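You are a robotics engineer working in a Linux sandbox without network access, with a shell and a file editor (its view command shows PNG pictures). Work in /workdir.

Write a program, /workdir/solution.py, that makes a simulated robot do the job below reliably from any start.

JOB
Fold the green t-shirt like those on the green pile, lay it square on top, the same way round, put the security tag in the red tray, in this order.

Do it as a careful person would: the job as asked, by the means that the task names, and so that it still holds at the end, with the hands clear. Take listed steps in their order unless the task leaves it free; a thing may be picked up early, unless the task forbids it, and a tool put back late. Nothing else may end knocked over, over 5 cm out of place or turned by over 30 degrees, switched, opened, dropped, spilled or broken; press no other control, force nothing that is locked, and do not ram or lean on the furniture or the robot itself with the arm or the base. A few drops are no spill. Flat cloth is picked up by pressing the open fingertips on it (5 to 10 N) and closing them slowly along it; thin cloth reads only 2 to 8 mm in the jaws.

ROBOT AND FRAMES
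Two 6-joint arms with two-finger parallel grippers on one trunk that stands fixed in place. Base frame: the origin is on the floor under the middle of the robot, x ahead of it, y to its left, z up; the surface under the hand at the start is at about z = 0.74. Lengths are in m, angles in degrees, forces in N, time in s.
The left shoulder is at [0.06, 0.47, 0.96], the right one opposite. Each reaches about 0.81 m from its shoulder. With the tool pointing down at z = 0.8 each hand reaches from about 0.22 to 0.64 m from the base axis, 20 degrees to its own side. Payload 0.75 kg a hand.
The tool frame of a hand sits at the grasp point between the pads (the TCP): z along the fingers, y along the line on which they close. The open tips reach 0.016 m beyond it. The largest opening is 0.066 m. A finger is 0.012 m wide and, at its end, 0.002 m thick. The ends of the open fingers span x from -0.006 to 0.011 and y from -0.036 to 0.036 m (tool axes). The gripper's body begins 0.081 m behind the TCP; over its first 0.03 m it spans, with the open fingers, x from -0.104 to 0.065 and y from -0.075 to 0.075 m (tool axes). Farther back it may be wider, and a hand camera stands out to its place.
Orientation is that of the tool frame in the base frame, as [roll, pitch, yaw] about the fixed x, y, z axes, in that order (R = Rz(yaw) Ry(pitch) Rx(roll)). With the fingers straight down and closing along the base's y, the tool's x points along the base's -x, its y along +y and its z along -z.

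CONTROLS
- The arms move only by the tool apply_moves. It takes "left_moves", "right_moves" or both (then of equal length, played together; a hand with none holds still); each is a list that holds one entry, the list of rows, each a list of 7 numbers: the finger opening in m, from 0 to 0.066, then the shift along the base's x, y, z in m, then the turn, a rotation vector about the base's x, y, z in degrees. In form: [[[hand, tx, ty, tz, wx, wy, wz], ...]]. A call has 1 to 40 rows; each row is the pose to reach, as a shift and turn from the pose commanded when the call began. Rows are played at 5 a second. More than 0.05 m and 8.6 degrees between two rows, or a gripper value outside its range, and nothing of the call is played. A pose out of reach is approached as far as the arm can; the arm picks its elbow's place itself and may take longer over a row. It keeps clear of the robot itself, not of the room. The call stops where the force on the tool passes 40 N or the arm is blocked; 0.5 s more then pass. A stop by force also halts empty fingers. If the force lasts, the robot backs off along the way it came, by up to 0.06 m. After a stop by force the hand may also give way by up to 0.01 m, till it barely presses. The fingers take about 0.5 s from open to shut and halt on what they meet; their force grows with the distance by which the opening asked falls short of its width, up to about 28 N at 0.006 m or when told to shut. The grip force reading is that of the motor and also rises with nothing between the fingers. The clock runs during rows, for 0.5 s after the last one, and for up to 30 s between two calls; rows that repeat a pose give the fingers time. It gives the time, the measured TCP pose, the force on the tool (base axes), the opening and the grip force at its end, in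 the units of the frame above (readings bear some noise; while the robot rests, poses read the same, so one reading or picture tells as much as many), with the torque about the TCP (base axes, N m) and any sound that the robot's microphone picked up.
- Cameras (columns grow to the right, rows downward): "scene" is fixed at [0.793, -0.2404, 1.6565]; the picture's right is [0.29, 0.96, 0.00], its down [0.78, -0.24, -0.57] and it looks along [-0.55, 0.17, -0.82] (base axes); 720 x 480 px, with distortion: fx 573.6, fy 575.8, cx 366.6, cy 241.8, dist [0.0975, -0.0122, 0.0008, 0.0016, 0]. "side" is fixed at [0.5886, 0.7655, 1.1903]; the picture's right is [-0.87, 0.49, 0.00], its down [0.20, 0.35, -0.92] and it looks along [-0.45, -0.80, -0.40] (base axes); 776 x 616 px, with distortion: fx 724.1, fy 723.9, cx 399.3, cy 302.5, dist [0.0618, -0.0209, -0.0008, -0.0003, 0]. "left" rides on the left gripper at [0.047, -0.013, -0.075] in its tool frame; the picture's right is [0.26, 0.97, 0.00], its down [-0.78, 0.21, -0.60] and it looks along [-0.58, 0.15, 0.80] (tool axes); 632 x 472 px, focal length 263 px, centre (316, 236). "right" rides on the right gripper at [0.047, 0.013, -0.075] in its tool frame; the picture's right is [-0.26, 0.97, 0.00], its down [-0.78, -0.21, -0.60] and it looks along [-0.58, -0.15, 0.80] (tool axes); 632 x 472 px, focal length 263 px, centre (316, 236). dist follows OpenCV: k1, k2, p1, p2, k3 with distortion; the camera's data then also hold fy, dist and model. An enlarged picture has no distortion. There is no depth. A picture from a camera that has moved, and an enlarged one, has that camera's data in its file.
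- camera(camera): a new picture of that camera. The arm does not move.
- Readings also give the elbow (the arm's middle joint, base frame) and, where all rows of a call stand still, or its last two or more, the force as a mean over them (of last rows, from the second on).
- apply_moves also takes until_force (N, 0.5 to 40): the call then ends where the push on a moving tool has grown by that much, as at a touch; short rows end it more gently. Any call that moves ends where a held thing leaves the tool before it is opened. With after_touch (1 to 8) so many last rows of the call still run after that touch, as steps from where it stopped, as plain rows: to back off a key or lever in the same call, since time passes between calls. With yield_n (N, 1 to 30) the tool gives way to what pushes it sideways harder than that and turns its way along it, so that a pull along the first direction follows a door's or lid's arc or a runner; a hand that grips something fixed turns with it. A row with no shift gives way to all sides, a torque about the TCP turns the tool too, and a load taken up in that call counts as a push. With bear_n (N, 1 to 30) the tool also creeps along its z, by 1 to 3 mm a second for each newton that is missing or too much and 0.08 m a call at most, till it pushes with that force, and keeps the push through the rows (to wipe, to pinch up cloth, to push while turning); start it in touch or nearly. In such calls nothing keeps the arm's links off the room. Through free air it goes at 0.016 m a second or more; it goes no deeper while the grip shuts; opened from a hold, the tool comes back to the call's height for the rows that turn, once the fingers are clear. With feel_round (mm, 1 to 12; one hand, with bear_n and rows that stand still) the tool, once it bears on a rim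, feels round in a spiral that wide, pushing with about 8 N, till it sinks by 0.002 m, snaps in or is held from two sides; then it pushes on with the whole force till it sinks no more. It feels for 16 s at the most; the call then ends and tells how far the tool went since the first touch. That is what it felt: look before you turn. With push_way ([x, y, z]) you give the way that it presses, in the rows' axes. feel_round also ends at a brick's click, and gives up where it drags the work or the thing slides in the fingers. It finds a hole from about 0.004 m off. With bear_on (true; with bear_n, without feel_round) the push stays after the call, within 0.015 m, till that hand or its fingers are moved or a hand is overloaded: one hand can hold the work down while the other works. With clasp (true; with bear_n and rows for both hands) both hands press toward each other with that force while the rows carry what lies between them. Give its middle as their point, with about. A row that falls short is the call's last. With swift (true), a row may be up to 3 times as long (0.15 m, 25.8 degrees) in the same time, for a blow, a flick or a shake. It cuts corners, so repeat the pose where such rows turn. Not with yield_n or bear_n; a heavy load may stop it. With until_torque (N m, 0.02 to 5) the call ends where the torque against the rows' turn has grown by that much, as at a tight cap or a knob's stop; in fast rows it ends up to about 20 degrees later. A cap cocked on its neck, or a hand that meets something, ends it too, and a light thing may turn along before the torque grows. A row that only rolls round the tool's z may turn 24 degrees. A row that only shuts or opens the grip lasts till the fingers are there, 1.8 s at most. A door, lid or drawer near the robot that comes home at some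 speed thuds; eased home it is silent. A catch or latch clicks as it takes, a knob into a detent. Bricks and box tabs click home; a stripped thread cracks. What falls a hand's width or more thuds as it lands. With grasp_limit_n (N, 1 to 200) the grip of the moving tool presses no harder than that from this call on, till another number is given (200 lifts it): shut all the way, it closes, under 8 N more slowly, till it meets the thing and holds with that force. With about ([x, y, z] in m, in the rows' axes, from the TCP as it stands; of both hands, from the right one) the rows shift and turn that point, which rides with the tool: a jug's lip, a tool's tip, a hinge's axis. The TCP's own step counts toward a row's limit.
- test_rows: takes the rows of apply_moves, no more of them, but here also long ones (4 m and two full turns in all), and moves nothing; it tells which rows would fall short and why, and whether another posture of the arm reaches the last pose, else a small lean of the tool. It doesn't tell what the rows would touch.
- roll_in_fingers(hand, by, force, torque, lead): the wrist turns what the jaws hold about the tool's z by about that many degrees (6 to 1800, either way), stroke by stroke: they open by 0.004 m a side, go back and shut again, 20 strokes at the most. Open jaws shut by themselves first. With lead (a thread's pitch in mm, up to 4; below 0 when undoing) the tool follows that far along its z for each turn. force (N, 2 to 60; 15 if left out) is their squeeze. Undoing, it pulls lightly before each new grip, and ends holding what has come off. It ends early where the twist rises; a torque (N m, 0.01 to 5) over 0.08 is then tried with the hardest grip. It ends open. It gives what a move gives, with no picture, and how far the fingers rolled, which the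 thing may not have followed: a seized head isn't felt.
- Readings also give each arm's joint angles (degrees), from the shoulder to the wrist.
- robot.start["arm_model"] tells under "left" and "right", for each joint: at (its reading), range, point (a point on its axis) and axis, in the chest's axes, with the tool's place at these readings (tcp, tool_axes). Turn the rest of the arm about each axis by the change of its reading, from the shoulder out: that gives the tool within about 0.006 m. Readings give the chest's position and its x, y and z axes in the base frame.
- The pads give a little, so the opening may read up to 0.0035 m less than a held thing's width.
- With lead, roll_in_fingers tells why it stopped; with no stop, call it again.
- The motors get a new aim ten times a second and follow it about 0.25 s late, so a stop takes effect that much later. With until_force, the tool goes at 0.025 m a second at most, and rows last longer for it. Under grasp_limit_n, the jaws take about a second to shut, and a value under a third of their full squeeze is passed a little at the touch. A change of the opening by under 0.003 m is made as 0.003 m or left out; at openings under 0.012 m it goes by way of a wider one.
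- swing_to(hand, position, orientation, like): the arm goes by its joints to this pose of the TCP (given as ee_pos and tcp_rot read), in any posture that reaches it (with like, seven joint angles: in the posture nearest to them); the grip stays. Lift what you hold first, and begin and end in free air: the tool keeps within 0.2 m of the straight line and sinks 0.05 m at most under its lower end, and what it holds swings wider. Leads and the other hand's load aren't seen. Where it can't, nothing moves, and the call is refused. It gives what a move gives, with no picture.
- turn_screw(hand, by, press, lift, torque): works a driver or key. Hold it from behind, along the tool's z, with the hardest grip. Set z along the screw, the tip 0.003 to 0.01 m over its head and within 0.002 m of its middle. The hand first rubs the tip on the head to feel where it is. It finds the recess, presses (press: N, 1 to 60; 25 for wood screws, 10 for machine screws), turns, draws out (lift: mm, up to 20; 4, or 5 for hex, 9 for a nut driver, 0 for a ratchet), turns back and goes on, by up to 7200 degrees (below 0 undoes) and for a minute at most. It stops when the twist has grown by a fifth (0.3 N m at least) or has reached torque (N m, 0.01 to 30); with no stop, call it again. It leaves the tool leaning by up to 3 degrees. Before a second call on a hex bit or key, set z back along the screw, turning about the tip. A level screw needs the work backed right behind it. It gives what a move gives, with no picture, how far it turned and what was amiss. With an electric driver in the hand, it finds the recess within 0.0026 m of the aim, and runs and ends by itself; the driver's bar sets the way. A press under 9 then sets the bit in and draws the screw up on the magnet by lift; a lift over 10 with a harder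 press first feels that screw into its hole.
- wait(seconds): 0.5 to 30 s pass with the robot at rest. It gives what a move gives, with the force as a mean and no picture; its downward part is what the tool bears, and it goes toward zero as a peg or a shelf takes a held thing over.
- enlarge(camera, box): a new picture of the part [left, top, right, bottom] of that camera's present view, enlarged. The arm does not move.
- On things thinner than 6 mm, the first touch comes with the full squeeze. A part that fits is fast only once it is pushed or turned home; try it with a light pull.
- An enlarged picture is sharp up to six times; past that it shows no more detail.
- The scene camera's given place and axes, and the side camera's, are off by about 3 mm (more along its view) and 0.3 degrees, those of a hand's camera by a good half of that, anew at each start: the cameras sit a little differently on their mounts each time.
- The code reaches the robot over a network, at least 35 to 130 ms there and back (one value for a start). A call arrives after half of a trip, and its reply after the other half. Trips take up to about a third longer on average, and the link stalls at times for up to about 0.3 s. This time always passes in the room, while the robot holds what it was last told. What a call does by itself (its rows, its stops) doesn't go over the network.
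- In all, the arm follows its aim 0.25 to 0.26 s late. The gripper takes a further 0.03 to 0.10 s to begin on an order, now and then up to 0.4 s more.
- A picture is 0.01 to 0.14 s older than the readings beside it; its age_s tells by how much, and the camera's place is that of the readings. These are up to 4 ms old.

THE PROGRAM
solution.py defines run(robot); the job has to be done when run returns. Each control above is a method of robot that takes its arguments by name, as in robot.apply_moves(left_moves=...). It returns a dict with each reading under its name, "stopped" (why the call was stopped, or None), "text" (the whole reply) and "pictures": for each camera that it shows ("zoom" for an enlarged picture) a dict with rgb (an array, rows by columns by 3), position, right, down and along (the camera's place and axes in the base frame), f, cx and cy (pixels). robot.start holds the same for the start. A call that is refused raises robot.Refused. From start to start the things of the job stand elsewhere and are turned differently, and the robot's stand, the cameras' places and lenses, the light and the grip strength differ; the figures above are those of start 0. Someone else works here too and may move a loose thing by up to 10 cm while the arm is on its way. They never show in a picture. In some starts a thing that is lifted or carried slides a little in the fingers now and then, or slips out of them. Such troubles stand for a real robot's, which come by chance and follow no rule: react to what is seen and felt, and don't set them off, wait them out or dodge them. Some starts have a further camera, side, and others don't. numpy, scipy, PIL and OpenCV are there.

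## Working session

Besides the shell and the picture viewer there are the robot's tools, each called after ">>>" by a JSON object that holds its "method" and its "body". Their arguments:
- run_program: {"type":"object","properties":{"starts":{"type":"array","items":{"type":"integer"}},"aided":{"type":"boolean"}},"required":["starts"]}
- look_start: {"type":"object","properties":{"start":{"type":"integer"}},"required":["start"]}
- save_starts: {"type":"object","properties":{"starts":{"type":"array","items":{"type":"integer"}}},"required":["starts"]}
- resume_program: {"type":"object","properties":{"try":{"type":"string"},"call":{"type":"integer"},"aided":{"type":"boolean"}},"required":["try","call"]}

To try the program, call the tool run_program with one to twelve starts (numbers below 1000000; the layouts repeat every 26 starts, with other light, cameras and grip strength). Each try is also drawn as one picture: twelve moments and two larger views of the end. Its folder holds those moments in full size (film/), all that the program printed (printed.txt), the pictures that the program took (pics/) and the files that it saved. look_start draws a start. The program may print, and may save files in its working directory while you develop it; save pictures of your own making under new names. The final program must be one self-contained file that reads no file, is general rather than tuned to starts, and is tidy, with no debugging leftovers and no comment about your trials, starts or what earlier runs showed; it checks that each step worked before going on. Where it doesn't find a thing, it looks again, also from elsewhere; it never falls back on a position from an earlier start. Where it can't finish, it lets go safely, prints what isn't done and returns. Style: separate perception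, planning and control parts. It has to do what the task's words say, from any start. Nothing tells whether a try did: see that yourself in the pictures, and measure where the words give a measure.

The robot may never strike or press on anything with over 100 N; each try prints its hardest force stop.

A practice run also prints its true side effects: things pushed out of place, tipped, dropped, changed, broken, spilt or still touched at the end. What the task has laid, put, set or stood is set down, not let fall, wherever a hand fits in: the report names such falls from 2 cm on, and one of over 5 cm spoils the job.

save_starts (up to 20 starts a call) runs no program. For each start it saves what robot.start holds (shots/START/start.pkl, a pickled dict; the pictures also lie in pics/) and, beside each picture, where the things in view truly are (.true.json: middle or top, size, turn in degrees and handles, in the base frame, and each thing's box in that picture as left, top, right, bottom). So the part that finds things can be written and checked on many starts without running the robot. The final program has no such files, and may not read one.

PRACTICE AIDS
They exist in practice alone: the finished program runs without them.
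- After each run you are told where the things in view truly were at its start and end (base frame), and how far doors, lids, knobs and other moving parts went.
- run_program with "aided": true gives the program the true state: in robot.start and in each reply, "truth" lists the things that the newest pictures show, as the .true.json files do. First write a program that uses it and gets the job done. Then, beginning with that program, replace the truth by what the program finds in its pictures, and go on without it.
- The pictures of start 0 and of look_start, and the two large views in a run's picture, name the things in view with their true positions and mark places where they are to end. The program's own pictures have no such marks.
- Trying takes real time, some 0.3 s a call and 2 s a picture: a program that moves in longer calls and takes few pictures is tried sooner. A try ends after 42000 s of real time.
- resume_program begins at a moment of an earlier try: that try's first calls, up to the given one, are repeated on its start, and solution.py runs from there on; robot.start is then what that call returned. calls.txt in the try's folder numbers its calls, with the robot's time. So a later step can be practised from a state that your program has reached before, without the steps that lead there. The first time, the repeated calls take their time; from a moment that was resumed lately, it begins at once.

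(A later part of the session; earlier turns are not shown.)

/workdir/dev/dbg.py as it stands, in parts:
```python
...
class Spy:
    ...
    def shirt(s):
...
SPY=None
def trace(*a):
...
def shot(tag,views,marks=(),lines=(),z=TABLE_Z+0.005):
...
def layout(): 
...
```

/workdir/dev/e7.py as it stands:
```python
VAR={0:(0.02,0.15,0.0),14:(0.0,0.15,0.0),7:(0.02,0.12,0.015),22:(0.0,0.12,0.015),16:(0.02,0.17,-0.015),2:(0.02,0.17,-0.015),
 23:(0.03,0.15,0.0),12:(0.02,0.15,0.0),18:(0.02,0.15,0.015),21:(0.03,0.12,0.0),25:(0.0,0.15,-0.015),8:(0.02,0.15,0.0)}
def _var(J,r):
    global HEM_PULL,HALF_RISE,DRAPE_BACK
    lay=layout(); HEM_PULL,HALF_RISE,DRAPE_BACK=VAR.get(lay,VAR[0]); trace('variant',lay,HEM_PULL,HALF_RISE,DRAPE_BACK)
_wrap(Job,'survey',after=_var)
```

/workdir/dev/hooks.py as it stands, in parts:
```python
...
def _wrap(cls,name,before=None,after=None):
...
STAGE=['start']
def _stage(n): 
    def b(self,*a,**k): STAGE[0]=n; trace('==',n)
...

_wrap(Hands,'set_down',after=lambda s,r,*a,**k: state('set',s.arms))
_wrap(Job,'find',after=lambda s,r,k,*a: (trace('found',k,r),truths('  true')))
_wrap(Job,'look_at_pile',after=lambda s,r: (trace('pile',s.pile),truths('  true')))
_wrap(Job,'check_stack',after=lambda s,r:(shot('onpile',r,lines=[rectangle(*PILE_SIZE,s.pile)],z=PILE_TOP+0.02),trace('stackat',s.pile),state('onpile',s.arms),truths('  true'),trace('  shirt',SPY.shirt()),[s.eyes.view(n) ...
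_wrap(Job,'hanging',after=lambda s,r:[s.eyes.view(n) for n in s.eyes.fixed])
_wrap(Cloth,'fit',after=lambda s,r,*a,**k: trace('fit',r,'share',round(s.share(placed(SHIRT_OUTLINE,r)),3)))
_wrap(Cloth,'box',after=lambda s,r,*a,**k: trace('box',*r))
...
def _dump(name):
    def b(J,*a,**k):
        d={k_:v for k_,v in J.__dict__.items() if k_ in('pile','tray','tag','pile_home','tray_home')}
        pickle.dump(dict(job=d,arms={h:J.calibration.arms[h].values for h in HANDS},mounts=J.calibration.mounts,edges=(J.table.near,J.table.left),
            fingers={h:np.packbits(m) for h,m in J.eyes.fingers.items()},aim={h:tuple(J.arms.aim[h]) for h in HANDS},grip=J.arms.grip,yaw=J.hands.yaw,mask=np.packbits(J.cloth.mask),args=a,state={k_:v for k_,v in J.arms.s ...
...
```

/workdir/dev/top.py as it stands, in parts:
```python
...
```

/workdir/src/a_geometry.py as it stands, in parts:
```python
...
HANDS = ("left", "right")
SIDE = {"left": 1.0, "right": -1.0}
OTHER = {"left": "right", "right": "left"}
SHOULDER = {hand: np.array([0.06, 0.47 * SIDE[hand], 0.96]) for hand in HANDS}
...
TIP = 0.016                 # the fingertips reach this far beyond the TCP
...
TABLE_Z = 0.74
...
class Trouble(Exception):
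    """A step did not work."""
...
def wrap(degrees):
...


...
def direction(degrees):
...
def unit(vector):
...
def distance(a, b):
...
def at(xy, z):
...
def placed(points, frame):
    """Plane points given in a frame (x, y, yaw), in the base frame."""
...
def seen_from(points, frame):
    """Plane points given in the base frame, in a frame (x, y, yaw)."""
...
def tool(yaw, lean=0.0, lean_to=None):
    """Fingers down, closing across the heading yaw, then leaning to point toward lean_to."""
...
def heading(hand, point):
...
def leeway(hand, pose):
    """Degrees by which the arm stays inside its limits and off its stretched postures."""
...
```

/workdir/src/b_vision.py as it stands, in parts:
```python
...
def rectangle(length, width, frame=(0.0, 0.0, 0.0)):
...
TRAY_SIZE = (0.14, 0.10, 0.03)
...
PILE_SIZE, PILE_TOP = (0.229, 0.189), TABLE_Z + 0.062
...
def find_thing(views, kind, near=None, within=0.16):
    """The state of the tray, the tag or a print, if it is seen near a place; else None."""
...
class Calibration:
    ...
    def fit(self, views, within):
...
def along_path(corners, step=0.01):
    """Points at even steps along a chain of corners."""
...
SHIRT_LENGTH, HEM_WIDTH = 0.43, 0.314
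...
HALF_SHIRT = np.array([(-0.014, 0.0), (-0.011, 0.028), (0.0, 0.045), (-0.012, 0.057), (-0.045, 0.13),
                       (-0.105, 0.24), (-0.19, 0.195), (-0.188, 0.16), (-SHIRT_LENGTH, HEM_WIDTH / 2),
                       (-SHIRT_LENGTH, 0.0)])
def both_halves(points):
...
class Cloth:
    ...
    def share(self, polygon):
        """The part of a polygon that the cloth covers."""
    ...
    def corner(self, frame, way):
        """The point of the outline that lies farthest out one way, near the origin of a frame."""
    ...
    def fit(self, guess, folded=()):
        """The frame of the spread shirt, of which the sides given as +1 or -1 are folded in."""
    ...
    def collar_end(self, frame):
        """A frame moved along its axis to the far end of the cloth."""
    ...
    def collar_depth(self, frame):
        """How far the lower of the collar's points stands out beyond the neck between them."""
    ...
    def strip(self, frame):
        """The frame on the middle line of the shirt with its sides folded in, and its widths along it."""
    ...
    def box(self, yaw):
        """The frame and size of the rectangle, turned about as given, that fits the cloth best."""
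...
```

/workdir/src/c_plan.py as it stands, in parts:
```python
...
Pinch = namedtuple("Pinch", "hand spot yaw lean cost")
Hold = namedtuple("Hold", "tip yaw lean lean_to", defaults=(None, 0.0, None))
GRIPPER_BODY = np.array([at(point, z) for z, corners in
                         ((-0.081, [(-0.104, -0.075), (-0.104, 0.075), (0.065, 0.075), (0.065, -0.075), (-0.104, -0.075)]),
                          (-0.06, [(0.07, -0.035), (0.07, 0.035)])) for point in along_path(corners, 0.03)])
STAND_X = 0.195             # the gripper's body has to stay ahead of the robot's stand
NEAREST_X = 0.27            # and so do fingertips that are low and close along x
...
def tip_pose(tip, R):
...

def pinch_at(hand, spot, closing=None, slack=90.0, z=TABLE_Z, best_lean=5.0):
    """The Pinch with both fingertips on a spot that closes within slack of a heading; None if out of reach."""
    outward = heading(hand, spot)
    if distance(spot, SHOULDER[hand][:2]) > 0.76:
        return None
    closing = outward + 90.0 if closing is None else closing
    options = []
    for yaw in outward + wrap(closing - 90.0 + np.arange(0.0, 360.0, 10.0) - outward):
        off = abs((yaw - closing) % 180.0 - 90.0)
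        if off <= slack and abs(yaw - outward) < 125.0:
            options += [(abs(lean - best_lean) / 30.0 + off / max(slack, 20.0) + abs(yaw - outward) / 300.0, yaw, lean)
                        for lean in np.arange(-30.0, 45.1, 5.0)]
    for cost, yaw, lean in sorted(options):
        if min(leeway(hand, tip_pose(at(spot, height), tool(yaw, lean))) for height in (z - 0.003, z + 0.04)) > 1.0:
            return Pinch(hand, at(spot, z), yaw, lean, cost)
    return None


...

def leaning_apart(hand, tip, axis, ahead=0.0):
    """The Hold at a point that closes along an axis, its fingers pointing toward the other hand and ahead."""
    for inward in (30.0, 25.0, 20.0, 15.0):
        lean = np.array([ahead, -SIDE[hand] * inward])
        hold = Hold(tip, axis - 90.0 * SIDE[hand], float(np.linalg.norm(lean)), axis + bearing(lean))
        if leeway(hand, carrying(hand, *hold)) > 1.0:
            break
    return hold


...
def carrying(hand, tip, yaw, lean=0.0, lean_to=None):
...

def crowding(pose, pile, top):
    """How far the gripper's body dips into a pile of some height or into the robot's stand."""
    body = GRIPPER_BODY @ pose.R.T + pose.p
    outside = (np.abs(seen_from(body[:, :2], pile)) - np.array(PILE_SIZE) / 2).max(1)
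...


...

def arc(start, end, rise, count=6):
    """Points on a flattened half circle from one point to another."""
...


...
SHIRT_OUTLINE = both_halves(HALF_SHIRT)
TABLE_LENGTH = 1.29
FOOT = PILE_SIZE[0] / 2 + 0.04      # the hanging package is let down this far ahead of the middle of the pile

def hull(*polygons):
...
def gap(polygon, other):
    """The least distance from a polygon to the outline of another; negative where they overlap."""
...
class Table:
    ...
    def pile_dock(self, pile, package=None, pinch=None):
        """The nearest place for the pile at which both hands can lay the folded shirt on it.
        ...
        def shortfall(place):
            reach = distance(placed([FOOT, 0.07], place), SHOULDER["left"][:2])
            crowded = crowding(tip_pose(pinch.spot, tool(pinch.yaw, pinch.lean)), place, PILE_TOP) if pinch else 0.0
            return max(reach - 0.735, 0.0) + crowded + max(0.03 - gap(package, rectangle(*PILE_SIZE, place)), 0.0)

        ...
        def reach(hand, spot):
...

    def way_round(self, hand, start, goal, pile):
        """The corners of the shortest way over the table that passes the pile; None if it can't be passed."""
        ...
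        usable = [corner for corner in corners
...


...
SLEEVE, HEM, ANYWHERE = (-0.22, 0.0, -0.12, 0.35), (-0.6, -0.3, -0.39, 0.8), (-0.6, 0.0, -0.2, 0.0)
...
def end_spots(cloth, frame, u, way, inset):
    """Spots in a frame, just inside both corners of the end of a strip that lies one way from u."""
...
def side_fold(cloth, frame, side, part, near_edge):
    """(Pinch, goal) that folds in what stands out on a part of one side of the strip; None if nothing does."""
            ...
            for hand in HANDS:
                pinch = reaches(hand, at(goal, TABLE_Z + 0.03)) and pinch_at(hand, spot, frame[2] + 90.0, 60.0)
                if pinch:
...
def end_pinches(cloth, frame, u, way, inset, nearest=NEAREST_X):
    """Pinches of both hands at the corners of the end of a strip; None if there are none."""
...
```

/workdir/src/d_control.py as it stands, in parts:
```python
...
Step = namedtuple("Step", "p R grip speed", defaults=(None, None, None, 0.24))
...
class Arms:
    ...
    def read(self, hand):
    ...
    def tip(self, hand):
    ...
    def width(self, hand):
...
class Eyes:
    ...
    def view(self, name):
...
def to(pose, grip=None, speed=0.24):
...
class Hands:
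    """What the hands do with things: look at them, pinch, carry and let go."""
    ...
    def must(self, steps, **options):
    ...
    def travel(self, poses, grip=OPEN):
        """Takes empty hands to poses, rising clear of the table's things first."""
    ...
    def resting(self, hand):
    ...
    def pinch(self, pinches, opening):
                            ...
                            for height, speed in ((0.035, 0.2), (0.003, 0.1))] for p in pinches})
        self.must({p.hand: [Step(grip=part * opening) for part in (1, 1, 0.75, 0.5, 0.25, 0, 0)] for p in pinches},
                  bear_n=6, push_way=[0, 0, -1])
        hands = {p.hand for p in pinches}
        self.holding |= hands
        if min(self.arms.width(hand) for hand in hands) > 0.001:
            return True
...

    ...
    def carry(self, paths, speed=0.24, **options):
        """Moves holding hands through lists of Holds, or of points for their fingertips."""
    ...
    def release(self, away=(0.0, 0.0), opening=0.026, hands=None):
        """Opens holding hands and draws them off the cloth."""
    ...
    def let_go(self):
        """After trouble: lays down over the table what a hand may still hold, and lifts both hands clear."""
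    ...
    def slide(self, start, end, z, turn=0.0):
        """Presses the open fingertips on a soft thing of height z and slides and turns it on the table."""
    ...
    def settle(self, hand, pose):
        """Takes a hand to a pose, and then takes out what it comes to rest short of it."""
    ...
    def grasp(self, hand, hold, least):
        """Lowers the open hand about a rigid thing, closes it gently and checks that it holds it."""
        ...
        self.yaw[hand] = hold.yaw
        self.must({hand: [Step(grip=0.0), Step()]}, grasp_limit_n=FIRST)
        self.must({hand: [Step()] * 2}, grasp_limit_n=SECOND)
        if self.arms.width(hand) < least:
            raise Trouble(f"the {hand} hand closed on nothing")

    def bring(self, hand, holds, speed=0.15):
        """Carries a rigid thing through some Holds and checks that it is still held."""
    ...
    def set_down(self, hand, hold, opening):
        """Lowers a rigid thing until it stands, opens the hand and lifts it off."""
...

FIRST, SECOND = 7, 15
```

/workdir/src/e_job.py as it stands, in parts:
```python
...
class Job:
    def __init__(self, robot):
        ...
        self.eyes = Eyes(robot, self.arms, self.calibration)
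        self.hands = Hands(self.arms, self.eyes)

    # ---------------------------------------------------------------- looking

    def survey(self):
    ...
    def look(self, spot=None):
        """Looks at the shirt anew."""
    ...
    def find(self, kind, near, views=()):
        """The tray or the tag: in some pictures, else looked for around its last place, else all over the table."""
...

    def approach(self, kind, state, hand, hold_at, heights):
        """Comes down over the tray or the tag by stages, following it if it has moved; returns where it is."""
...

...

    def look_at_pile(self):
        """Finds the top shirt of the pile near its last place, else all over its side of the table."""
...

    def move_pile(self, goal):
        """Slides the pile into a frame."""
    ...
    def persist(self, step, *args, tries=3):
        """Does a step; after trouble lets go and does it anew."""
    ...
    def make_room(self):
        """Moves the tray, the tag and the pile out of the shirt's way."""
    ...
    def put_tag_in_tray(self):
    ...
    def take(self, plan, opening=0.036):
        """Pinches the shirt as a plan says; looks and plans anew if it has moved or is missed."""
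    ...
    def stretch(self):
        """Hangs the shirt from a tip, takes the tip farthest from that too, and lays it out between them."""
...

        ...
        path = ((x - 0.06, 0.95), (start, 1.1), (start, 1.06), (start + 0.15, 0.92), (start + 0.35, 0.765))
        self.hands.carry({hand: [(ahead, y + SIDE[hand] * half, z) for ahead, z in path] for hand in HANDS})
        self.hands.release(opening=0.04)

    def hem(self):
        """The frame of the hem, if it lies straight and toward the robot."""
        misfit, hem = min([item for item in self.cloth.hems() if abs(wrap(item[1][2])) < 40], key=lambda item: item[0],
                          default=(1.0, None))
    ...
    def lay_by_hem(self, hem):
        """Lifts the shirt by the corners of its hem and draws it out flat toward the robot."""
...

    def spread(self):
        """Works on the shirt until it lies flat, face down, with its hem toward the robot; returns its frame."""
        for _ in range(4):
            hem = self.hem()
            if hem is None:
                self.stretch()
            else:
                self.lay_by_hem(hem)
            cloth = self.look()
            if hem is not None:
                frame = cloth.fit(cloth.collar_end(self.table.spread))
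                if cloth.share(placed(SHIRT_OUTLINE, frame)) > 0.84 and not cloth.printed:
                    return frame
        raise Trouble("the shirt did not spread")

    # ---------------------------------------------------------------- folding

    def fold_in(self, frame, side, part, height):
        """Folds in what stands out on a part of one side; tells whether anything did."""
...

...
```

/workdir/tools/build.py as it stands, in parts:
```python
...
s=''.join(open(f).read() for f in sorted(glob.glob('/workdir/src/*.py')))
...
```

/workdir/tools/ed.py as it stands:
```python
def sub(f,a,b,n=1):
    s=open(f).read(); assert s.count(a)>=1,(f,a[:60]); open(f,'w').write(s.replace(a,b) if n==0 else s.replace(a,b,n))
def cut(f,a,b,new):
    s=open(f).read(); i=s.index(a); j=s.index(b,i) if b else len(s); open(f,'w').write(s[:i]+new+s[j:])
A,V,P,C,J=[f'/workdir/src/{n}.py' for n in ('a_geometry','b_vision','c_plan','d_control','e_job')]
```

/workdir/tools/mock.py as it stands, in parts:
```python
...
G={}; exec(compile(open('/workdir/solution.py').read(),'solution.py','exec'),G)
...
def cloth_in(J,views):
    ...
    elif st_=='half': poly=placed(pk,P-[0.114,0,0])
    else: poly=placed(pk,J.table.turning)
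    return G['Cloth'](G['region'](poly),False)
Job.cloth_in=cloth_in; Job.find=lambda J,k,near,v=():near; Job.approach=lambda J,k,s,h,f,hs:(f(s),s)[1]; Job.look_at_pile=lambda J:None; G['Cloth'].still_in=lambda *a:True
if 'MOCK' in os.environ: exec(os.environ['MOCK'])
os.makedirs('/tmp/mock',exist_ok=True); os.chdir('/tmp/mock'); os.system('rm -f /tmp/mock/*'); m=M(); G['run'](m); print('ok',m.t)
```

View /workdir/view/a.png

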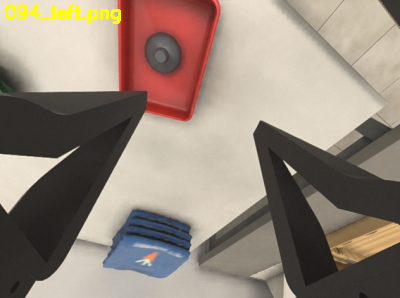

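```bash
cd /workdir; python3 - <<'E'
exec(open('/workdir/tools/ed.py').read())
# ---- plan: obstacles for postures
cut(P,'def crowding','def arc(start','''def crowding(pose, box):
    """How far the gripper and its open fingers come into the room around a Box, or into the robot's stand."""
    points = np.vstack([GRIPPER_BODY, OPEN_FINGERS]) @ pose.R.T + pose.p
    outside = (np.abs(seen_from(points[:, :2], box.frame)) - np.array(box.size[:2]) / 2).max(1)
    return max(np.minimum(0.025 - outside, box.top + 0.008 - points[:, 2]).max(), STAND_X - points[:, 0].min(), 0.0)


def grasp_postures(hand, places):
    """A lean, and a yaw for each place, in which a hand fits there.

    A place is a spot on the table, the Boxes around it and the heading along which to close, or None."""
    def cost(spot, boxes, closing, yaw, lean):
        pose = tip_pose(at(spot, TABLE_Z), tool(yaw, lean))
        off = 0.0 if closing is None else abs((yaw - closing) % 180.0 - 90.0)
        return (200.0 * sum(crowding(pose, box) for box in boxes) + max(0.0, 3.0 - leeway(hand, pose))
                + abs(lean) / 60.0 + off / 40.0 + abs(yaw - heading(hand, spot)) / 400.0)

    options = []
    for lean in (0.0, 10.0, 20.0, 30.0, -15.0):
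        best = [min((cost(*place, yaw, lean), yaw) for yaw in heading(hand, place[0]) + np.arange(-120.0, 121.0, 15.0))
                for place in places]
        options.append((sum(item[0] for item in best), lean, [item[1] for item in best]))
    return min(options)[1:]


''')
sub(P,'STAND_X = ','''OPEN_FINGERS = np.array([(0.0, side * y, z) for side in (1, -1) for y, z in ((0.036, TIP), (0.05, -0.02))])
STAND_X = ''')
sub(P,'GRIPPER_BODY = ','''Box = namedtuple("Box", "frame size top")
GRIPPER_BODY = ''')
sub(P,'''            crowded = crowding(tip_pose(pinch.spot, tool(pinch.yaw, pinch.lean)), place, PILE_TOP) if pinch else 0.0
''','''            crowded = crowding(tip_pose(pinch.spot, tool(pinch.yaw, pinch.lean)), Box(place, PILE_SIZE, PILE_TOP)) if pinch else 0.0
''')
sub(P,'TABLE_LENGTH = 1.29\n','BODY_OUTLINE = both_halves(HALF_SHIRT[[0, 1, 2, 3, 4, 7, 8, 9]])\nTABLE_LENGTH = 1.29\n')
# ---- control
sub(C,'''        self.must({hand: [Step(grip=0.0), Step()]}, grasp_limit_n=FIRST)
        self.must({hand: [Step()] * 2}, grasp_limit_n=SECOND)
''','''        self.must({hand: [Step(grip=0.0), Step()]}, grasp_limit_n=15)
''')
cut(C,'\n\nFIRST, SECOND',None,'')
# ---- job
cut(J,'    def approach(self','    def look_at_pile','''    def approach(self, kind, state, hand, stages):
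        """Comes down to the tray or the tag through the Holds that stages gives for it; follows it if it has moved."""
        stage, searched = 0, False
        for _ in range(8):
            holds = stages(state)
            if stage == 0:
                self.hands.travel({hand: carrying(hand, *holds[0]), OTHER[hand]: self.hands.resting(OTHER[hand])})
            else:
                self.hands.settle(hand, carrying(hand, *holds[stage]))
            before, seen = state, find_thing([self.eyes.view(hand)], kind, state)
            if seen is None and not searched:
                state, stage, searched = self.find(kind, state), 0, True
                continue
            state = state if seen is None else seen
            stage = stage + 1 if distance(state[:2], before[:2]) < 0.02 else 0
            if stage == len(holds):
                return state
        raise Trouble(f"the {kind} could not be approached")

    def move_tray(self, goal):
        """Lifts the tray a little by its left wall and sets it down in another frame."""
        def over(frame, spot, z):
            yaw = wrap(2 * frame[2]) / 2
            return Hold(at(placed(spot, (*frame[:2], yaw)), TABLE_Z + z), yaw)

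        wall = (0.0, TRAY_SIZE[1] / 2 - 0.003)
        start = self.tray = self.approach("tray", self.tray, "left", lambda frame: [over(frame, (-0.01, 0.01), 0.2)])
        self.tray_home = start if self.tray_home is None else self.tray_home
        self.hands.must({"left": [to(carrying("left", *over(start, wall, 0.055)), 0.04)]})
        self.hands.grasp("left", over(start, wall, 0.013), 0.0005)
        self.hands.bring("left", [over(start, wall, 0.025), over(goal, wall, 0.025)])
        self.hands.set_down("left", over(goal, wall, 0.015), 0.035)
        self.tray = goal

    def move_tag(self, hand, goal):
        """Carries the tag low over the table to a spot, or into the tray if the goal is that."""
        into_tray = goal is self.tray
        pile, tray = Box(self.pile, PILE_SIZE, self.pile_top + 0.01), Box(self.tray, TRAY_SIZE, TABLE_Z + TRAY_SIZE[2])
        last = (goal, [pile], goal[2]) if into_tray else (goal, [pile, tray], None)

        def stages(tag):
            lean, (yaw, _) = grasp_postures(hand, [(tag, [pile, tray], None), last])
            return [Hold(at(tag, TABLE_Z + z), yaw, lean) for z in (0.12, 0.045)]

        self.tag = self.approach("tag", self.tag, hand, stages)
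        lean, yaws = grasp_postures(hand, [(self.tag, [pile, tray], None), last])
        self.hands.grasp(hand, Hold(at(self.tag, TABLE_Z + 0.002), yaws[0], lean), 0.03)
        way = self.table.tag_way(hand, self.tag, goal, pile, tray)
        self.hands.bring(hand, [Hold(point, -90.0 * SIDE[hand] if point[0] < 0.31 and 0 < index < len(way) - 1 else yaw, lean)
                                for index, (point, yaw) in enumerate(zip(way, np.linspace(*yaws, len(way))))])
        self.tag = np.r_[goal[:2], 0.0]
        self.hands.set_down(hand, Hold(at(goal, TABLE_Z + 0.008), yaws[1], lean), 0.06)

''')
cut(P,'    def way_round','# ====','''    def tag_way(self, hand, start, goal, pile, tray):
        """Points low over the table that lead round the pile if there is room, and else over it; both are Boxes."""
        outline, corners = rectangle(*PILE_SIZE, pile.frame), rectangle(PILE_SIZE[0] + 0.13, PILE_SIZE[1] + 0.13, pile.frame)
        usable = [corner for corner in corners
                  if corner[0] > max(self.near + 0.02, NEAREST_X + 0.01) and distance(corner, SHOULDER[hand][:2]) < 0.69]
        ways = [np.array([start[:2], *via, goal[:2]])
                for via in [[]] + [[a] for a in usable] + [[a, b] for a in usable for b in usable if a is not b]]
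        least = min(0.05, gap(outline, ways[0][:1]) - 0.002)
        way = min((way for way in ways if gap(outline, np.vstack([way, way[::-1]])) > least),
                  key=lambda way: np.linalg.norm(np.diff(way, axis=0), axis=1).sum(), default=None)
        if way is None:
            return [at(point, pile.top + 0.02) for point in ways[0]]
        rim = rectangle(*TRAY_SIZE[:2], tray.frame)
        return [at(point, tray.top + 0.022 if gap(rim, point[None]) < 0.1 else TABLE_Z + 0.028) for point in along_path(way, 0.04)]


''')
sub(J,'''        self.hands.carry({hand: [(ahead, y + SIDE[hand] * half, z) for ahead, z in path] for hand in HANDS})
''','''        self.hands.carry({hand: [(ahead, y + SIDE[hand] * half, z) for ahead, z in path] for hand in HANDS})
        if TURN_IN:
            self.hands.carry({hand: [(start + 0.35 - back, y + SIDE[hand] * (half - inward), z)
                                     for back, inward, z in ((0.005, 0.03, 0.8), (0.015, 0.08, 0.8), (0.025, 0.115, 0.775))]
                              for hand in TURN_IN}, 0.14)
''')
cut(J,'    def spread(self)','    # ------','''    def spread(self):
        """Works on the shirt until it lies flat, face down, with its hem toward the robot; returns its frame."""
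        for tries in range(6):
            hem = self.hem()
            if hem is None:
                self.stretch()
            else:
                self.lay_by_hem(hem)
            cloth = self.look()
            if hem is not None:
                frame = cloth.fit(cloth.collar_end(self.table.spread))
                if (cloth.share(placed(BODY_OUTLINE, frame)) > 0.9 and not cloth.printed
                        and (cloth.collar_depth(frame) > 0.006 or tries > 2)):
                    return frame
        raise Trouble("the shirt did not spread")

''')
cut(J,'    def fold_in(self',None,'''    def fold_in(self, frame, side, part):
        """Folds in what stands out on a part of one side; tells whether anything did."""
        move = side_fold(self.cloth, frame, side, part, self.table.near)
        if move is None:
            return False
        pinch, goal = move
        self.take(lambda cloth: [pinch])
        start, goal = self.arms.tip(pinch.hand), at(goal, TABLE_Z + (0.03 if side < 0 and part is not HEM else 0.018))
        self.hands.carry({pinch.hand: arc(start, goal, max(0.4 * distance(start, goal), 0.025))}, 0.16)
        self.hands.release(0.012 * unit(goal - start)[:2])
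        self.look()
        return True

    def fold_sides(self, frame):
        """Folds both sides in, so that a strip as wide as the pile is left; returns its frame."""
        folded = set()
        for part in (SLEEVE, HEM, ANYWHERE):
            if part is HEM:
                frame = self.push_on(frame)
            for side in (1, -1):
                if self.fold_in(frame, side, part):
                    folded |= {side} if part is SLEEVE else set()
                    frame = self.cloth.fit(frame, folded)
        return self.push_on(frame)

    def push_on(self, frame):
        """Slides the shirt away from the robot if its hem lies too near to be pinched; returns its frame."""
        hem = frame[0] - SHIRT_LENGTH
        if hem > max(self.table.near - 0.015, NEAREST_X - 0.03):
            return frame
        shift = np.array([max(self.table.near + 0.03, NEAREST_X + 0.01) - hem, 0.0])
        spot = placed([-0.14, 0.0], frame)
        spot[0] = min(spot[0], 0.61 - shift[0])
        self.hands.slide(spot, spot + shift, TABLE_Z + 0.015)
        return self.look().fit(frame + np.r_[shift, 0.0], (1, -1))

    def fold_half(self, frame):
        """Lays the hem on the shoulders; returns the frame of the package, x toward its collar."""
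        for _ in range(2):
            frame, _ = self.cloth.strip(frame)
            pinches = self.take(lambda cloth: end_pinches(cloth, frame, -0.38, -1, 0.01, max(NEAREST_X, self.table.near + 0.008)))
            paths = half_fold(self.cloth, frame, pinches)
            self.hands.carry(paths, 0.14)
            self.hands.release(0.012 * direction(frame[2]))
            package, size = self.look(paths["left"][-1].tip[:2] - [0.08, 0.07]).box(frame[2])
            if size[0] < 0.3:
                return package
            frame = self.cloth.fit(frame, (1, -1))
        raise Trouble("the shirt did not fold in half")

    # ---------------------------------------------------------------- stacking

    def turn_round(self, package):
        """Slides the package nearer and turns its crease away from the robot; returns its frame, x toward the crease."""
        self.hands.slide(package, self.table.turning, TABLE_Z + 0.012)
        package = self.look(self.table.turning).box(package[2])[0] + [0.0, 0.0, -180.0]
        for goal in (self.table.turning, self.table.lifting, self.table.lifting):
            turn = wrap(goal[2] - package[2])
            if distance(package[:2], goal[:2]) > 0.025 or abs(turn) > 14.0:
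                self.hands.slide(package, goal, TABLE_Z + 0.012, 1.08 * turn)
                package = self.look(goal).box(goal[2])[0]
        return package

    def lay_on_pile(self, package):
        """Lifts the package by its crease and draws it onto the pile from beyond, collar side up."""
        def plan(cloth):
            return end_pinches(cloth, cloth.box(package[2])[0], 0.05, 1, 0.01)

        if plan(self.cloth) is None:
            raise Trouble("the folded shirt is out of reach")
        self.move_pile(self.table.pile_dock(self.pile, hull(self.cloth.outline), plan(self.cloth)[1]))
        pinches = self.take(plan, 0.044)
        self.hands.carry(onto_pile(*self.cloth.box(package[2]), pinches, self.pile), 0.12)
        self.hands.release(-0.012 * direction(self.pile[2]), 0.03)
        beneath, self.pile_top = self.pile, PILE_TOP + 0.02
        self.check_stack(beneath, self.look_at_pile())

    def check_stack(self, beneath, height):
        if height < PILE_TOP + 0.003:
            raise Trouble("the shirt does not lie on the pile")

    def put_back(self):
        """Returns the pile and the tray to their places."""
        self.persist(self.move_pile, self.pile_home)
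        if self.tray_home is not None:
            self.persist(self.move_tray, self.tray_home)

    def do(self):
        self.survey()
        try:
            self.make_room()
            package = self.fold_half(self.fold_sides(self.spread()))
            self.undone.pop(0)
            self.lay_on_pile(self.turn_round(package))
            self.undone.pop(0)
        except Trouble:
            self.hands.let_go()
            raise
        finally:
            self.put_back()
        self.put_tag_in_tray()
        self.undone.pop(0)


TURN_IN = ["right"]


def run(robot):
    job = Job(robot)
    try:
        job.do()
    except (Trouble, robot.Refused) as trouble:
        print(f"Not done: {'; '.join(job.undone)} ({trouble})")
        job.hands.let_go()
    job.hands.travel({hand: job.hands.resting(hand) for hand in HANDS})
''')
sub(J,'''        self.hands = Hands(self.arms, self.eyes)
''','''        self.hands = Hands(self.arms, self.eyes)
        self.undone = ["fold the shirt", "lay it square on the pile", "put the tag in the tray"]
''')
open(P,'a').write('''

def half_fold(cloth, frame, pinches):
    """The Holds by which both hands take the hem that they pinch over to the shoulders."""
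    hems, shoulders = end_spots(cloth, frame, -0.38, -1, 0.01), end_spots(cloth, frame, -0.07, 1, 0.024)
    held = {pinch.hand: seen_from(pinch.spot[:2], frame) for pinch in pinches}
    overhang = np.mean([held[hand][0] - hems[hand][0] for hand in HANDS])
    middle, half = (shoulders["left"] + shoulders["right"]) / 2 - [overhang, 0.0], (held["left"][1] - held["right"][1]) / 2
    back = np.clip(placed(middle, frame)[0] - 0.645, 0.0, 0.1)
    paths = {}
    for hand in HANDS:
        start = at(np.maximum(placed(held[hand] - [back, 0.0], frame), [NEAREST_X + 0.004, -1.0]), TABLE_Z + 0.015)
        goal = at(placed(middle + [-back, SIDE[hand] * half], frame), TABLE_Z + 0.025)
        paths[hand] = [leaning_apart(hand, point, frame[2]) for point in [start] + arc(start, goal, 0.15, 8)]
    return paths


def onto_pile(package, size, pinches, pile):
    """The Holds by which both hands lift a package by its crease, let it down beyond the pile and draw it onto that."""
    left, right = (seen_from(pinch.spot[:2], package) for pinch in pinches)
    (u, v), half = (left + right) / 2, (left[1] - right[1]) / 2
    length = size[0] / 2 + u
    high, low = PILE_TOP + length + 0.02, TABLE_Z + length + 0.005
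    end = PILE_SIZE[0] / 2 - length + END
    between = np.r_[(placed([u - 0.3 * length, v], package) + placed([FOOT, 0.0], pile)) / 2, (package[2] + pile[2]) / 2]
    path = ([(package, u - back * length, v, TABLE_Z + rise * length) for back, rise in ((0.02, 0.2), (0.15, 0.65), (0.4, 1.0))]
            + [(package, u - 0.3 * length, v, high), (between, 0.0, 0.0, high)]
            + [(pile, along, v, z) for along, z in ((FOOT, high), (FOOT, low), (0.05, low - 0.005), (-0.03, PILE_TOP + 0.1),
                                                   (end + 0.012, PILE_TOP + 0.04), (end, PILE_TOP + 0.012))])
    return {hand: [leaning_apart(hand, at(placed([u, v + SIDE[hand] * half], frame), z), frame[2]) for frame, u, v, z in path]
            for hand in HANDS}


END = 0.005
''')
E
grep -n "box \|pinch " runs/018_start12/trace.txt | cut -c1-200
```

```text
7:[11 294s 54r] box [0.398 0.094 6.1  ] [0.212 0.191]
8:[14 297s 56r] pinch left [0.479 0.174 0.74 ] -84 5 right [0.5   0.034 0.74 ] 86 35
```

```bash
cd /workdir; python3 - <<'E'
exec(open('/workdir/tools/ed.py').read())
sub(P,"- length + END","- length - 0.003"); cut(P,"\n\nEND = 0.005",None,"")
H='/workdir/dev/hooks.py'
cut(H,"_wrap(Job,'check_stack'","_wrap(Cloth,'fit'",'''LASTV=[None]
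_wrap(Job,'views_of',after=lambda s,r,*a:LASTV.__setitem__(0,r))
def judge(tag):
    if not SPY.truth: return
    t=SPY.shirt(); p=[x for x in SPY.truth if x['name']=='folded green t-shirt' and 'centre' in x and x['centre'][2]>0.785]
    if p:
        f=np.r_[p[0]['centre'][:2],p[0]['yaw']+90]; r=lambda q:np.round(1000*seen_from(np.array(q)[...,:2],f)).astype(int).tolist()
        trace('JUDGE',tag,'pile',f,'corners',r(t['corners']),'neck',r(t['neck']),'own',r(t['own_corners']),'top',t['top_z'],'open',t['lies_open'])
def _onpile(s,r,*a):
    if s.pile_top>PILE_TOP:
        shot('onpile',LASTV[0],lines=[rectangle(*PILE_SIZE,s.pile)],z=PILE_TOP+0.015); [s.eyes.view(n) for n in s.eyes.fixed]; trace('height',r); judge(STAGE[0])
_wrap(Job,'look_at_pile',after=_onpile)
_wrap(Job,'check_stack',before=lambda s,b,h:trace('offset',seen_from(s.pile[:2],b),s.pile[2]-b[2]))
_wrap(Job,'put_back',before=_stage('back'))
_wrap(Job,'approach',after=lambda s,r,k,*a:(trace('approached',k,r)))
_wrap(Hands,'grasp',after=lambda s,r,h,*a:trace('grasped',h,s.arms.tip(h),s.arms.width(h)))
_wrap(Hands,'let_go',before=lambda s:trace('LETGO',traceback.format_exc().strip().split('\\n')[-1][-90:]))
_wrap(Cloth,'collar_depth',after=lambda s,r,*a:trace('collar',round(r,4)))
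_wrap(Table,'pile_dock',after=lambda s,r,*a:trace('dock',r))
''')
sub(H,"s.share(placed(SHIRT_OUTLINE,r))","s.share(placed(BODY_OUTLINE,r))")
sub(H,"('pile','tray','tag','pile_home','tray_home')","('pile','tray','tag','pile_home','tray_home','pile_top')")
sub(H,"_wrap(Hands,'set_down',after=lambda s,r,*a,**k: state('set',s.arms))\n","")
open('/workdir/dev/e7.py','w').write('''def _var(J,r):
    global TURN_IN
    lay=layout(); TURN_IN={0:["right"],16:["right"],22:["right"],23:["right"],7:["right"],8:["right"]}.get(lay,["left","right"]); trace('variant',lay,TURN_IN)
_wrap(Job,'survey',after=_var)
''')
M='/workdir/tools/mock.py'
cut(M,"Job.cloth_in=cloth_in;","if 'MOCK'","""Job.cloth_in=cloth_in; Job.find=lambda J,k,near,v=():near; Job.approach=lambda J,k,s,h,f:(f(s),s)[1]; Job.look_at_pile=lambda J:J.pile_top; G['Cloth'].still_in=lambda *a:True
""")
sub(M,"else: poly=placed(pk,J.table.turning)","else: poly=placed(pk,J.table.turning*[1,1,0] if st_=='turn' and n==1 else (J.table.turning if st_=='turn' and n==2 else J.table.lifting)+[0,0,180])")
E
python3 tools/build.py dev/top.py dev/dbg.py dev/hooks.py dev/e7.py
for s in 0 8 12 16 23; do python3 tools/mock.py $s 2>&1 | tail -6; sed -n '/== turn/,$p' /tmp/mock/trace.txt | grep -E "dock|pinch |slide|LETGO|Error" | sed -E 's/^\[[^]]*\]//' | cut -c1-130; done
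```

```text
ok 264.99999999999994
 slide [ 0.586  0.016 -0.01 ] [  0.385   0.145 -38.   ] 0.752
 slide [   0.385    0.146 -180.01 ] [  0.385   0.145 -38.   ] 0.752 153.37074325588765
 dock [ 0.375 -0.21  12.   ]
 slide [ 0.515 -0.387 12.   ] [ 0.368 -0.201] 0.802 0.0
 pinch left [0.505 0.135 0.74 ] 52 25 right [0.423 0.032 0.74 ] 52 25
 slide [ 0.375 -0.21  12.   ] [ 0.522 -0.396] 0.8220000000000001 0.0
reach drape left [0.47 0.14 1.05] [(3, -2), (4, -12), (5, -12), (6, -12), (7, -12), (8, -12)]
ok 277.99999999999994
 slide [ 0.604  0.016 -0.011] [  0.421   0.145 -38.   ] 0.752
 slide [   0.421    0.146 -180.011] [  0.421   0.145 -38.   ] 0.752 153.37152760584297
 slide [  0.421   0.145 -38.   ] [  0.385   0.145 -38.   ] 0.752 0.0
 dock [ 0.401 -0.18  10.   ]
 slide [ 0.534 -0.338 -9.   ] [ 0.393 -0.171] 0.802 20.520000000000003
 pinch left [0.505 0.135 0.74 ] 52 25 right [0.423 0.032 0.74 ] 52 25
 slide [ 0.401 -0.18  10.   ] [ 0.546 -0.167] 0.8220000000000001 -20.520000000000003
ok 278.4
 slide [ 0.586  0.016 -0.01 ] [  0.467   0.145 -38.   ] 0.752
 slide [   0.467    0.146 -180.01 ] [  0.467   0.145 -38.   ] 0.752 153.37109732511595
 slide [  0.467   0.145 -38.   ] [  0.402   0.145 -38.   ] 0.752 0.0
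 dock [ 0.427 -0.19  18.   ]
 slide [ 0.552 -0.369 18.   ] [ 0.42 -0.18] 0.802 0.0
 pinch left [0.523 0.135 0.74 ] 52 25 right [0.442 0.032 0.74 ] 52 25
 slide [ 0.427 -0.19  18.   ] [ 0.56  -0.348] 0.8220000000000001 0.0
ok 278.9999999999999
 slide [ 0.586  0.016 -0.01 ] [  0.385   0.145 -38.   ] 0.752
 slide [   0.385    0.146 -180.01 ] [  0.385   0.145 -38.   ] 0.752 153.37074325588765
 dock [ 0.375 -0.2   10.   ]
 slide [  0.422  -0.332 -12.   ] [ 0.371 -0.189] 0.802 23.76
 pinch left [0.505 0.135 0.74 ] 52 25 right [0.423 0.032 0.74 ] 52 25
 slide [ 0.375 -0.2   10.   ] [ 0.433 -0.178] 0.8220000000000001 -23.76
reach side left [ 0.59 -0.04  0.76] [(14, -3)]
reach side left [ 0.59 -0.06  0.86] [(1, -3), (2, -3), (3, -5)]
reach half left [0.65 0.06 0.87] [(3, -2)]
ok 316.7999999999999
 slide [ 0.586 -0.02   0.007] [  0.385   0.11  -38.   ] 0.752
 slide [   0.385    0.11  -179.993] [  0.385   0.11  -38.   ] 0.752 153.3523891760514
 dock [ 0.375 -0.21  10.   ]
 slide [ 0.543 -0.499 -8.   ] [ 0.369 -0.2  ] 0.802 19.44
 pinch left [0.505 0.101 0.74 ] -128 25 right [ 0.423 -0.005  0.74 ] 52 25
 slide [ 0.375 -0.21  10.   ] [ 0.549 -0.509] 0.8220000000000001 -19.44
```

```bash
cd /workdir; python3 - <<'E'
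exec(open('/workdir/tools/ed.py').read())
cut(P,'def pinch_at','def leaning_apart','''def pinch_at(hand, spot, yaws=None, slack=90.0, z=TABLE_Z, best_lean=5.0):
    """The Pinch with both fingertips on a spot that is turned within slack of one of some yaws; None if out of reach."""
    outward = heading(hand, spot)
    if distance(spot, SHOULDER[hand][:2]) > 0.76:
        return None
    options = []
    for wish in (outward, outward + 180.0) if yaws is None else yaws:
        for off in np.arange(-slack, slack + 0.1, 10.0):
            turn = wrap(wish + off - outward)
            if abs(turn) < 125.0:
                options += [(abs(lean - best_lean) / 30.0 + abs(off) / slack + abs(turn) / 300.0, outward + turn, lean)
                            for lean in np.arange(-30.0, 45.1, 5.0)]
    for cost, yaw, lean in sorted(options):
        if min(leeway(hand, tip_pose(at(spot, height), tool(yaw, lean))) for height in (z - 0.003, z + 0.04)) > 1.0:
            return Pinch(hand, at(spot, z), yaw, lean, cost)
    return None


def pinch_pair(spots, closing, z=TABLE_Z):
    """Pinches of both hands that close along a heading and lean apart as far as the grippers need; or None."""
    needed = (0.225 - distance(*spots.values())) / 0.0022
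    for best_lean in np.arange(5.0, 40.1, 5.0):
        pinches = [pinch_at(hand, spots[hand], [closing - 90.0 * SIDE[hand]], 30.0, z, best_lean) for hand in HANDS]
        if None not in pinches and sum(pinch.lean for pinch in pinches) >= needed:
            return pinches
    return None


''')
sub(P,'pinch_at(hand, spot, frame[2] + 90.0, 60.0)','pinch_at(hand, spot, (frame[2], frame[2] + 180.0), 60.0)')
E
python3 tools/build.py dev/top.py dev/dbg.py dev/hooks.py dev/e7.py
for s in 0 8 12 16 23; do python3 tools/mock.py $s 2>&1 | tail -6; sed -n '/== turn/,$p' /tmp/mock/trace.txt | grep -E "dock|pinch |LETGO|Error" | sed -E 's/^\[[^]]*\]//' | cut -c1-130; done
```

```text
ok 262.2
 dock [ 0.375 -0.21  12.   ]
 pinch left [0.505 0.135 0.74 ] -128 25 right [0.423 0.032 0.74 ] 52 25
ok 275.19999999999993
 dock [ 0.401 -0.18  10.   ]
 pinch left [0.505 0.135 0.74 ] -128 25 right [0.423 0.032 0.74 ] 52 25
ok 275.59999999999997
 dock [ 0.427 -0.19  18.   ]
 pinch left [0.523 0.135 0.74 ] -128 25 right [0.442 0.032 0.74 ] 52 25
ok 276.19999999999993
 dock [ 0.375 -0.2   10.   ]
 pinch left [0.505 0.135 0.74 ] -128 25 right [0.423 0.032 0.74 ] 52 25
reach side left [ 0.59 -0.04  0.76] [(14, -3)]
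reach side left [ 0.59 -0.06  0.86] [(1, -3), (2, -3), (3, -5)]
reach half left [0.65 0.06 0.87] [(3, -2)]
ok 316.7999999999999
 dock [ 0.375 -0.21  10.   ]
 pinch left [0.505 0.101 0.74 ] -128 25 right [ 0.423 -0.005  0.74 ] 52 25
```

```bash
cd /workdir; python3 - <<'E'
exec(open('/workdir/tools/ed.py').read())
sub(C,'''        self.must({p.hand: [Step(grip=part * opening) for part in (1, 1, 0.75, 0.5, 0.25, 0, 0)] for p in pinches},
                  bear_n=6, push_way=[0, 0, -1])
        hands = {p.hand for p in pinches}
        self.holding |= hands
        if min(''','''        stopped = self.arms.move({p.hand: [Step(grip=part * opening) for part in (1, 1, 0.75, 0.5, 0.25, 0, 0)] for p in pinches},
                                 bear_n=6, push_way=[0, 0, -1])
        hands = {p.hand for p in pinches}
        self.holding |= hands
        if not stopped and min(''')
E
python3 tools/build.py dev/top.py dev/dbg.py dev/hooks.py dev/e7.py; python3 tools/mock.py 4
```

```text
reach side left [ 0.57 -0.06  0.77] [(14, -2)]
reach side left [ 0.57 -0.07  0.87] [(1, -2), (2, -2), (3, -4)]
reach tag right [ 0.3  -0.23  0.78] [(15, -4), (16, -8)]
ok 314.39999999999986
```

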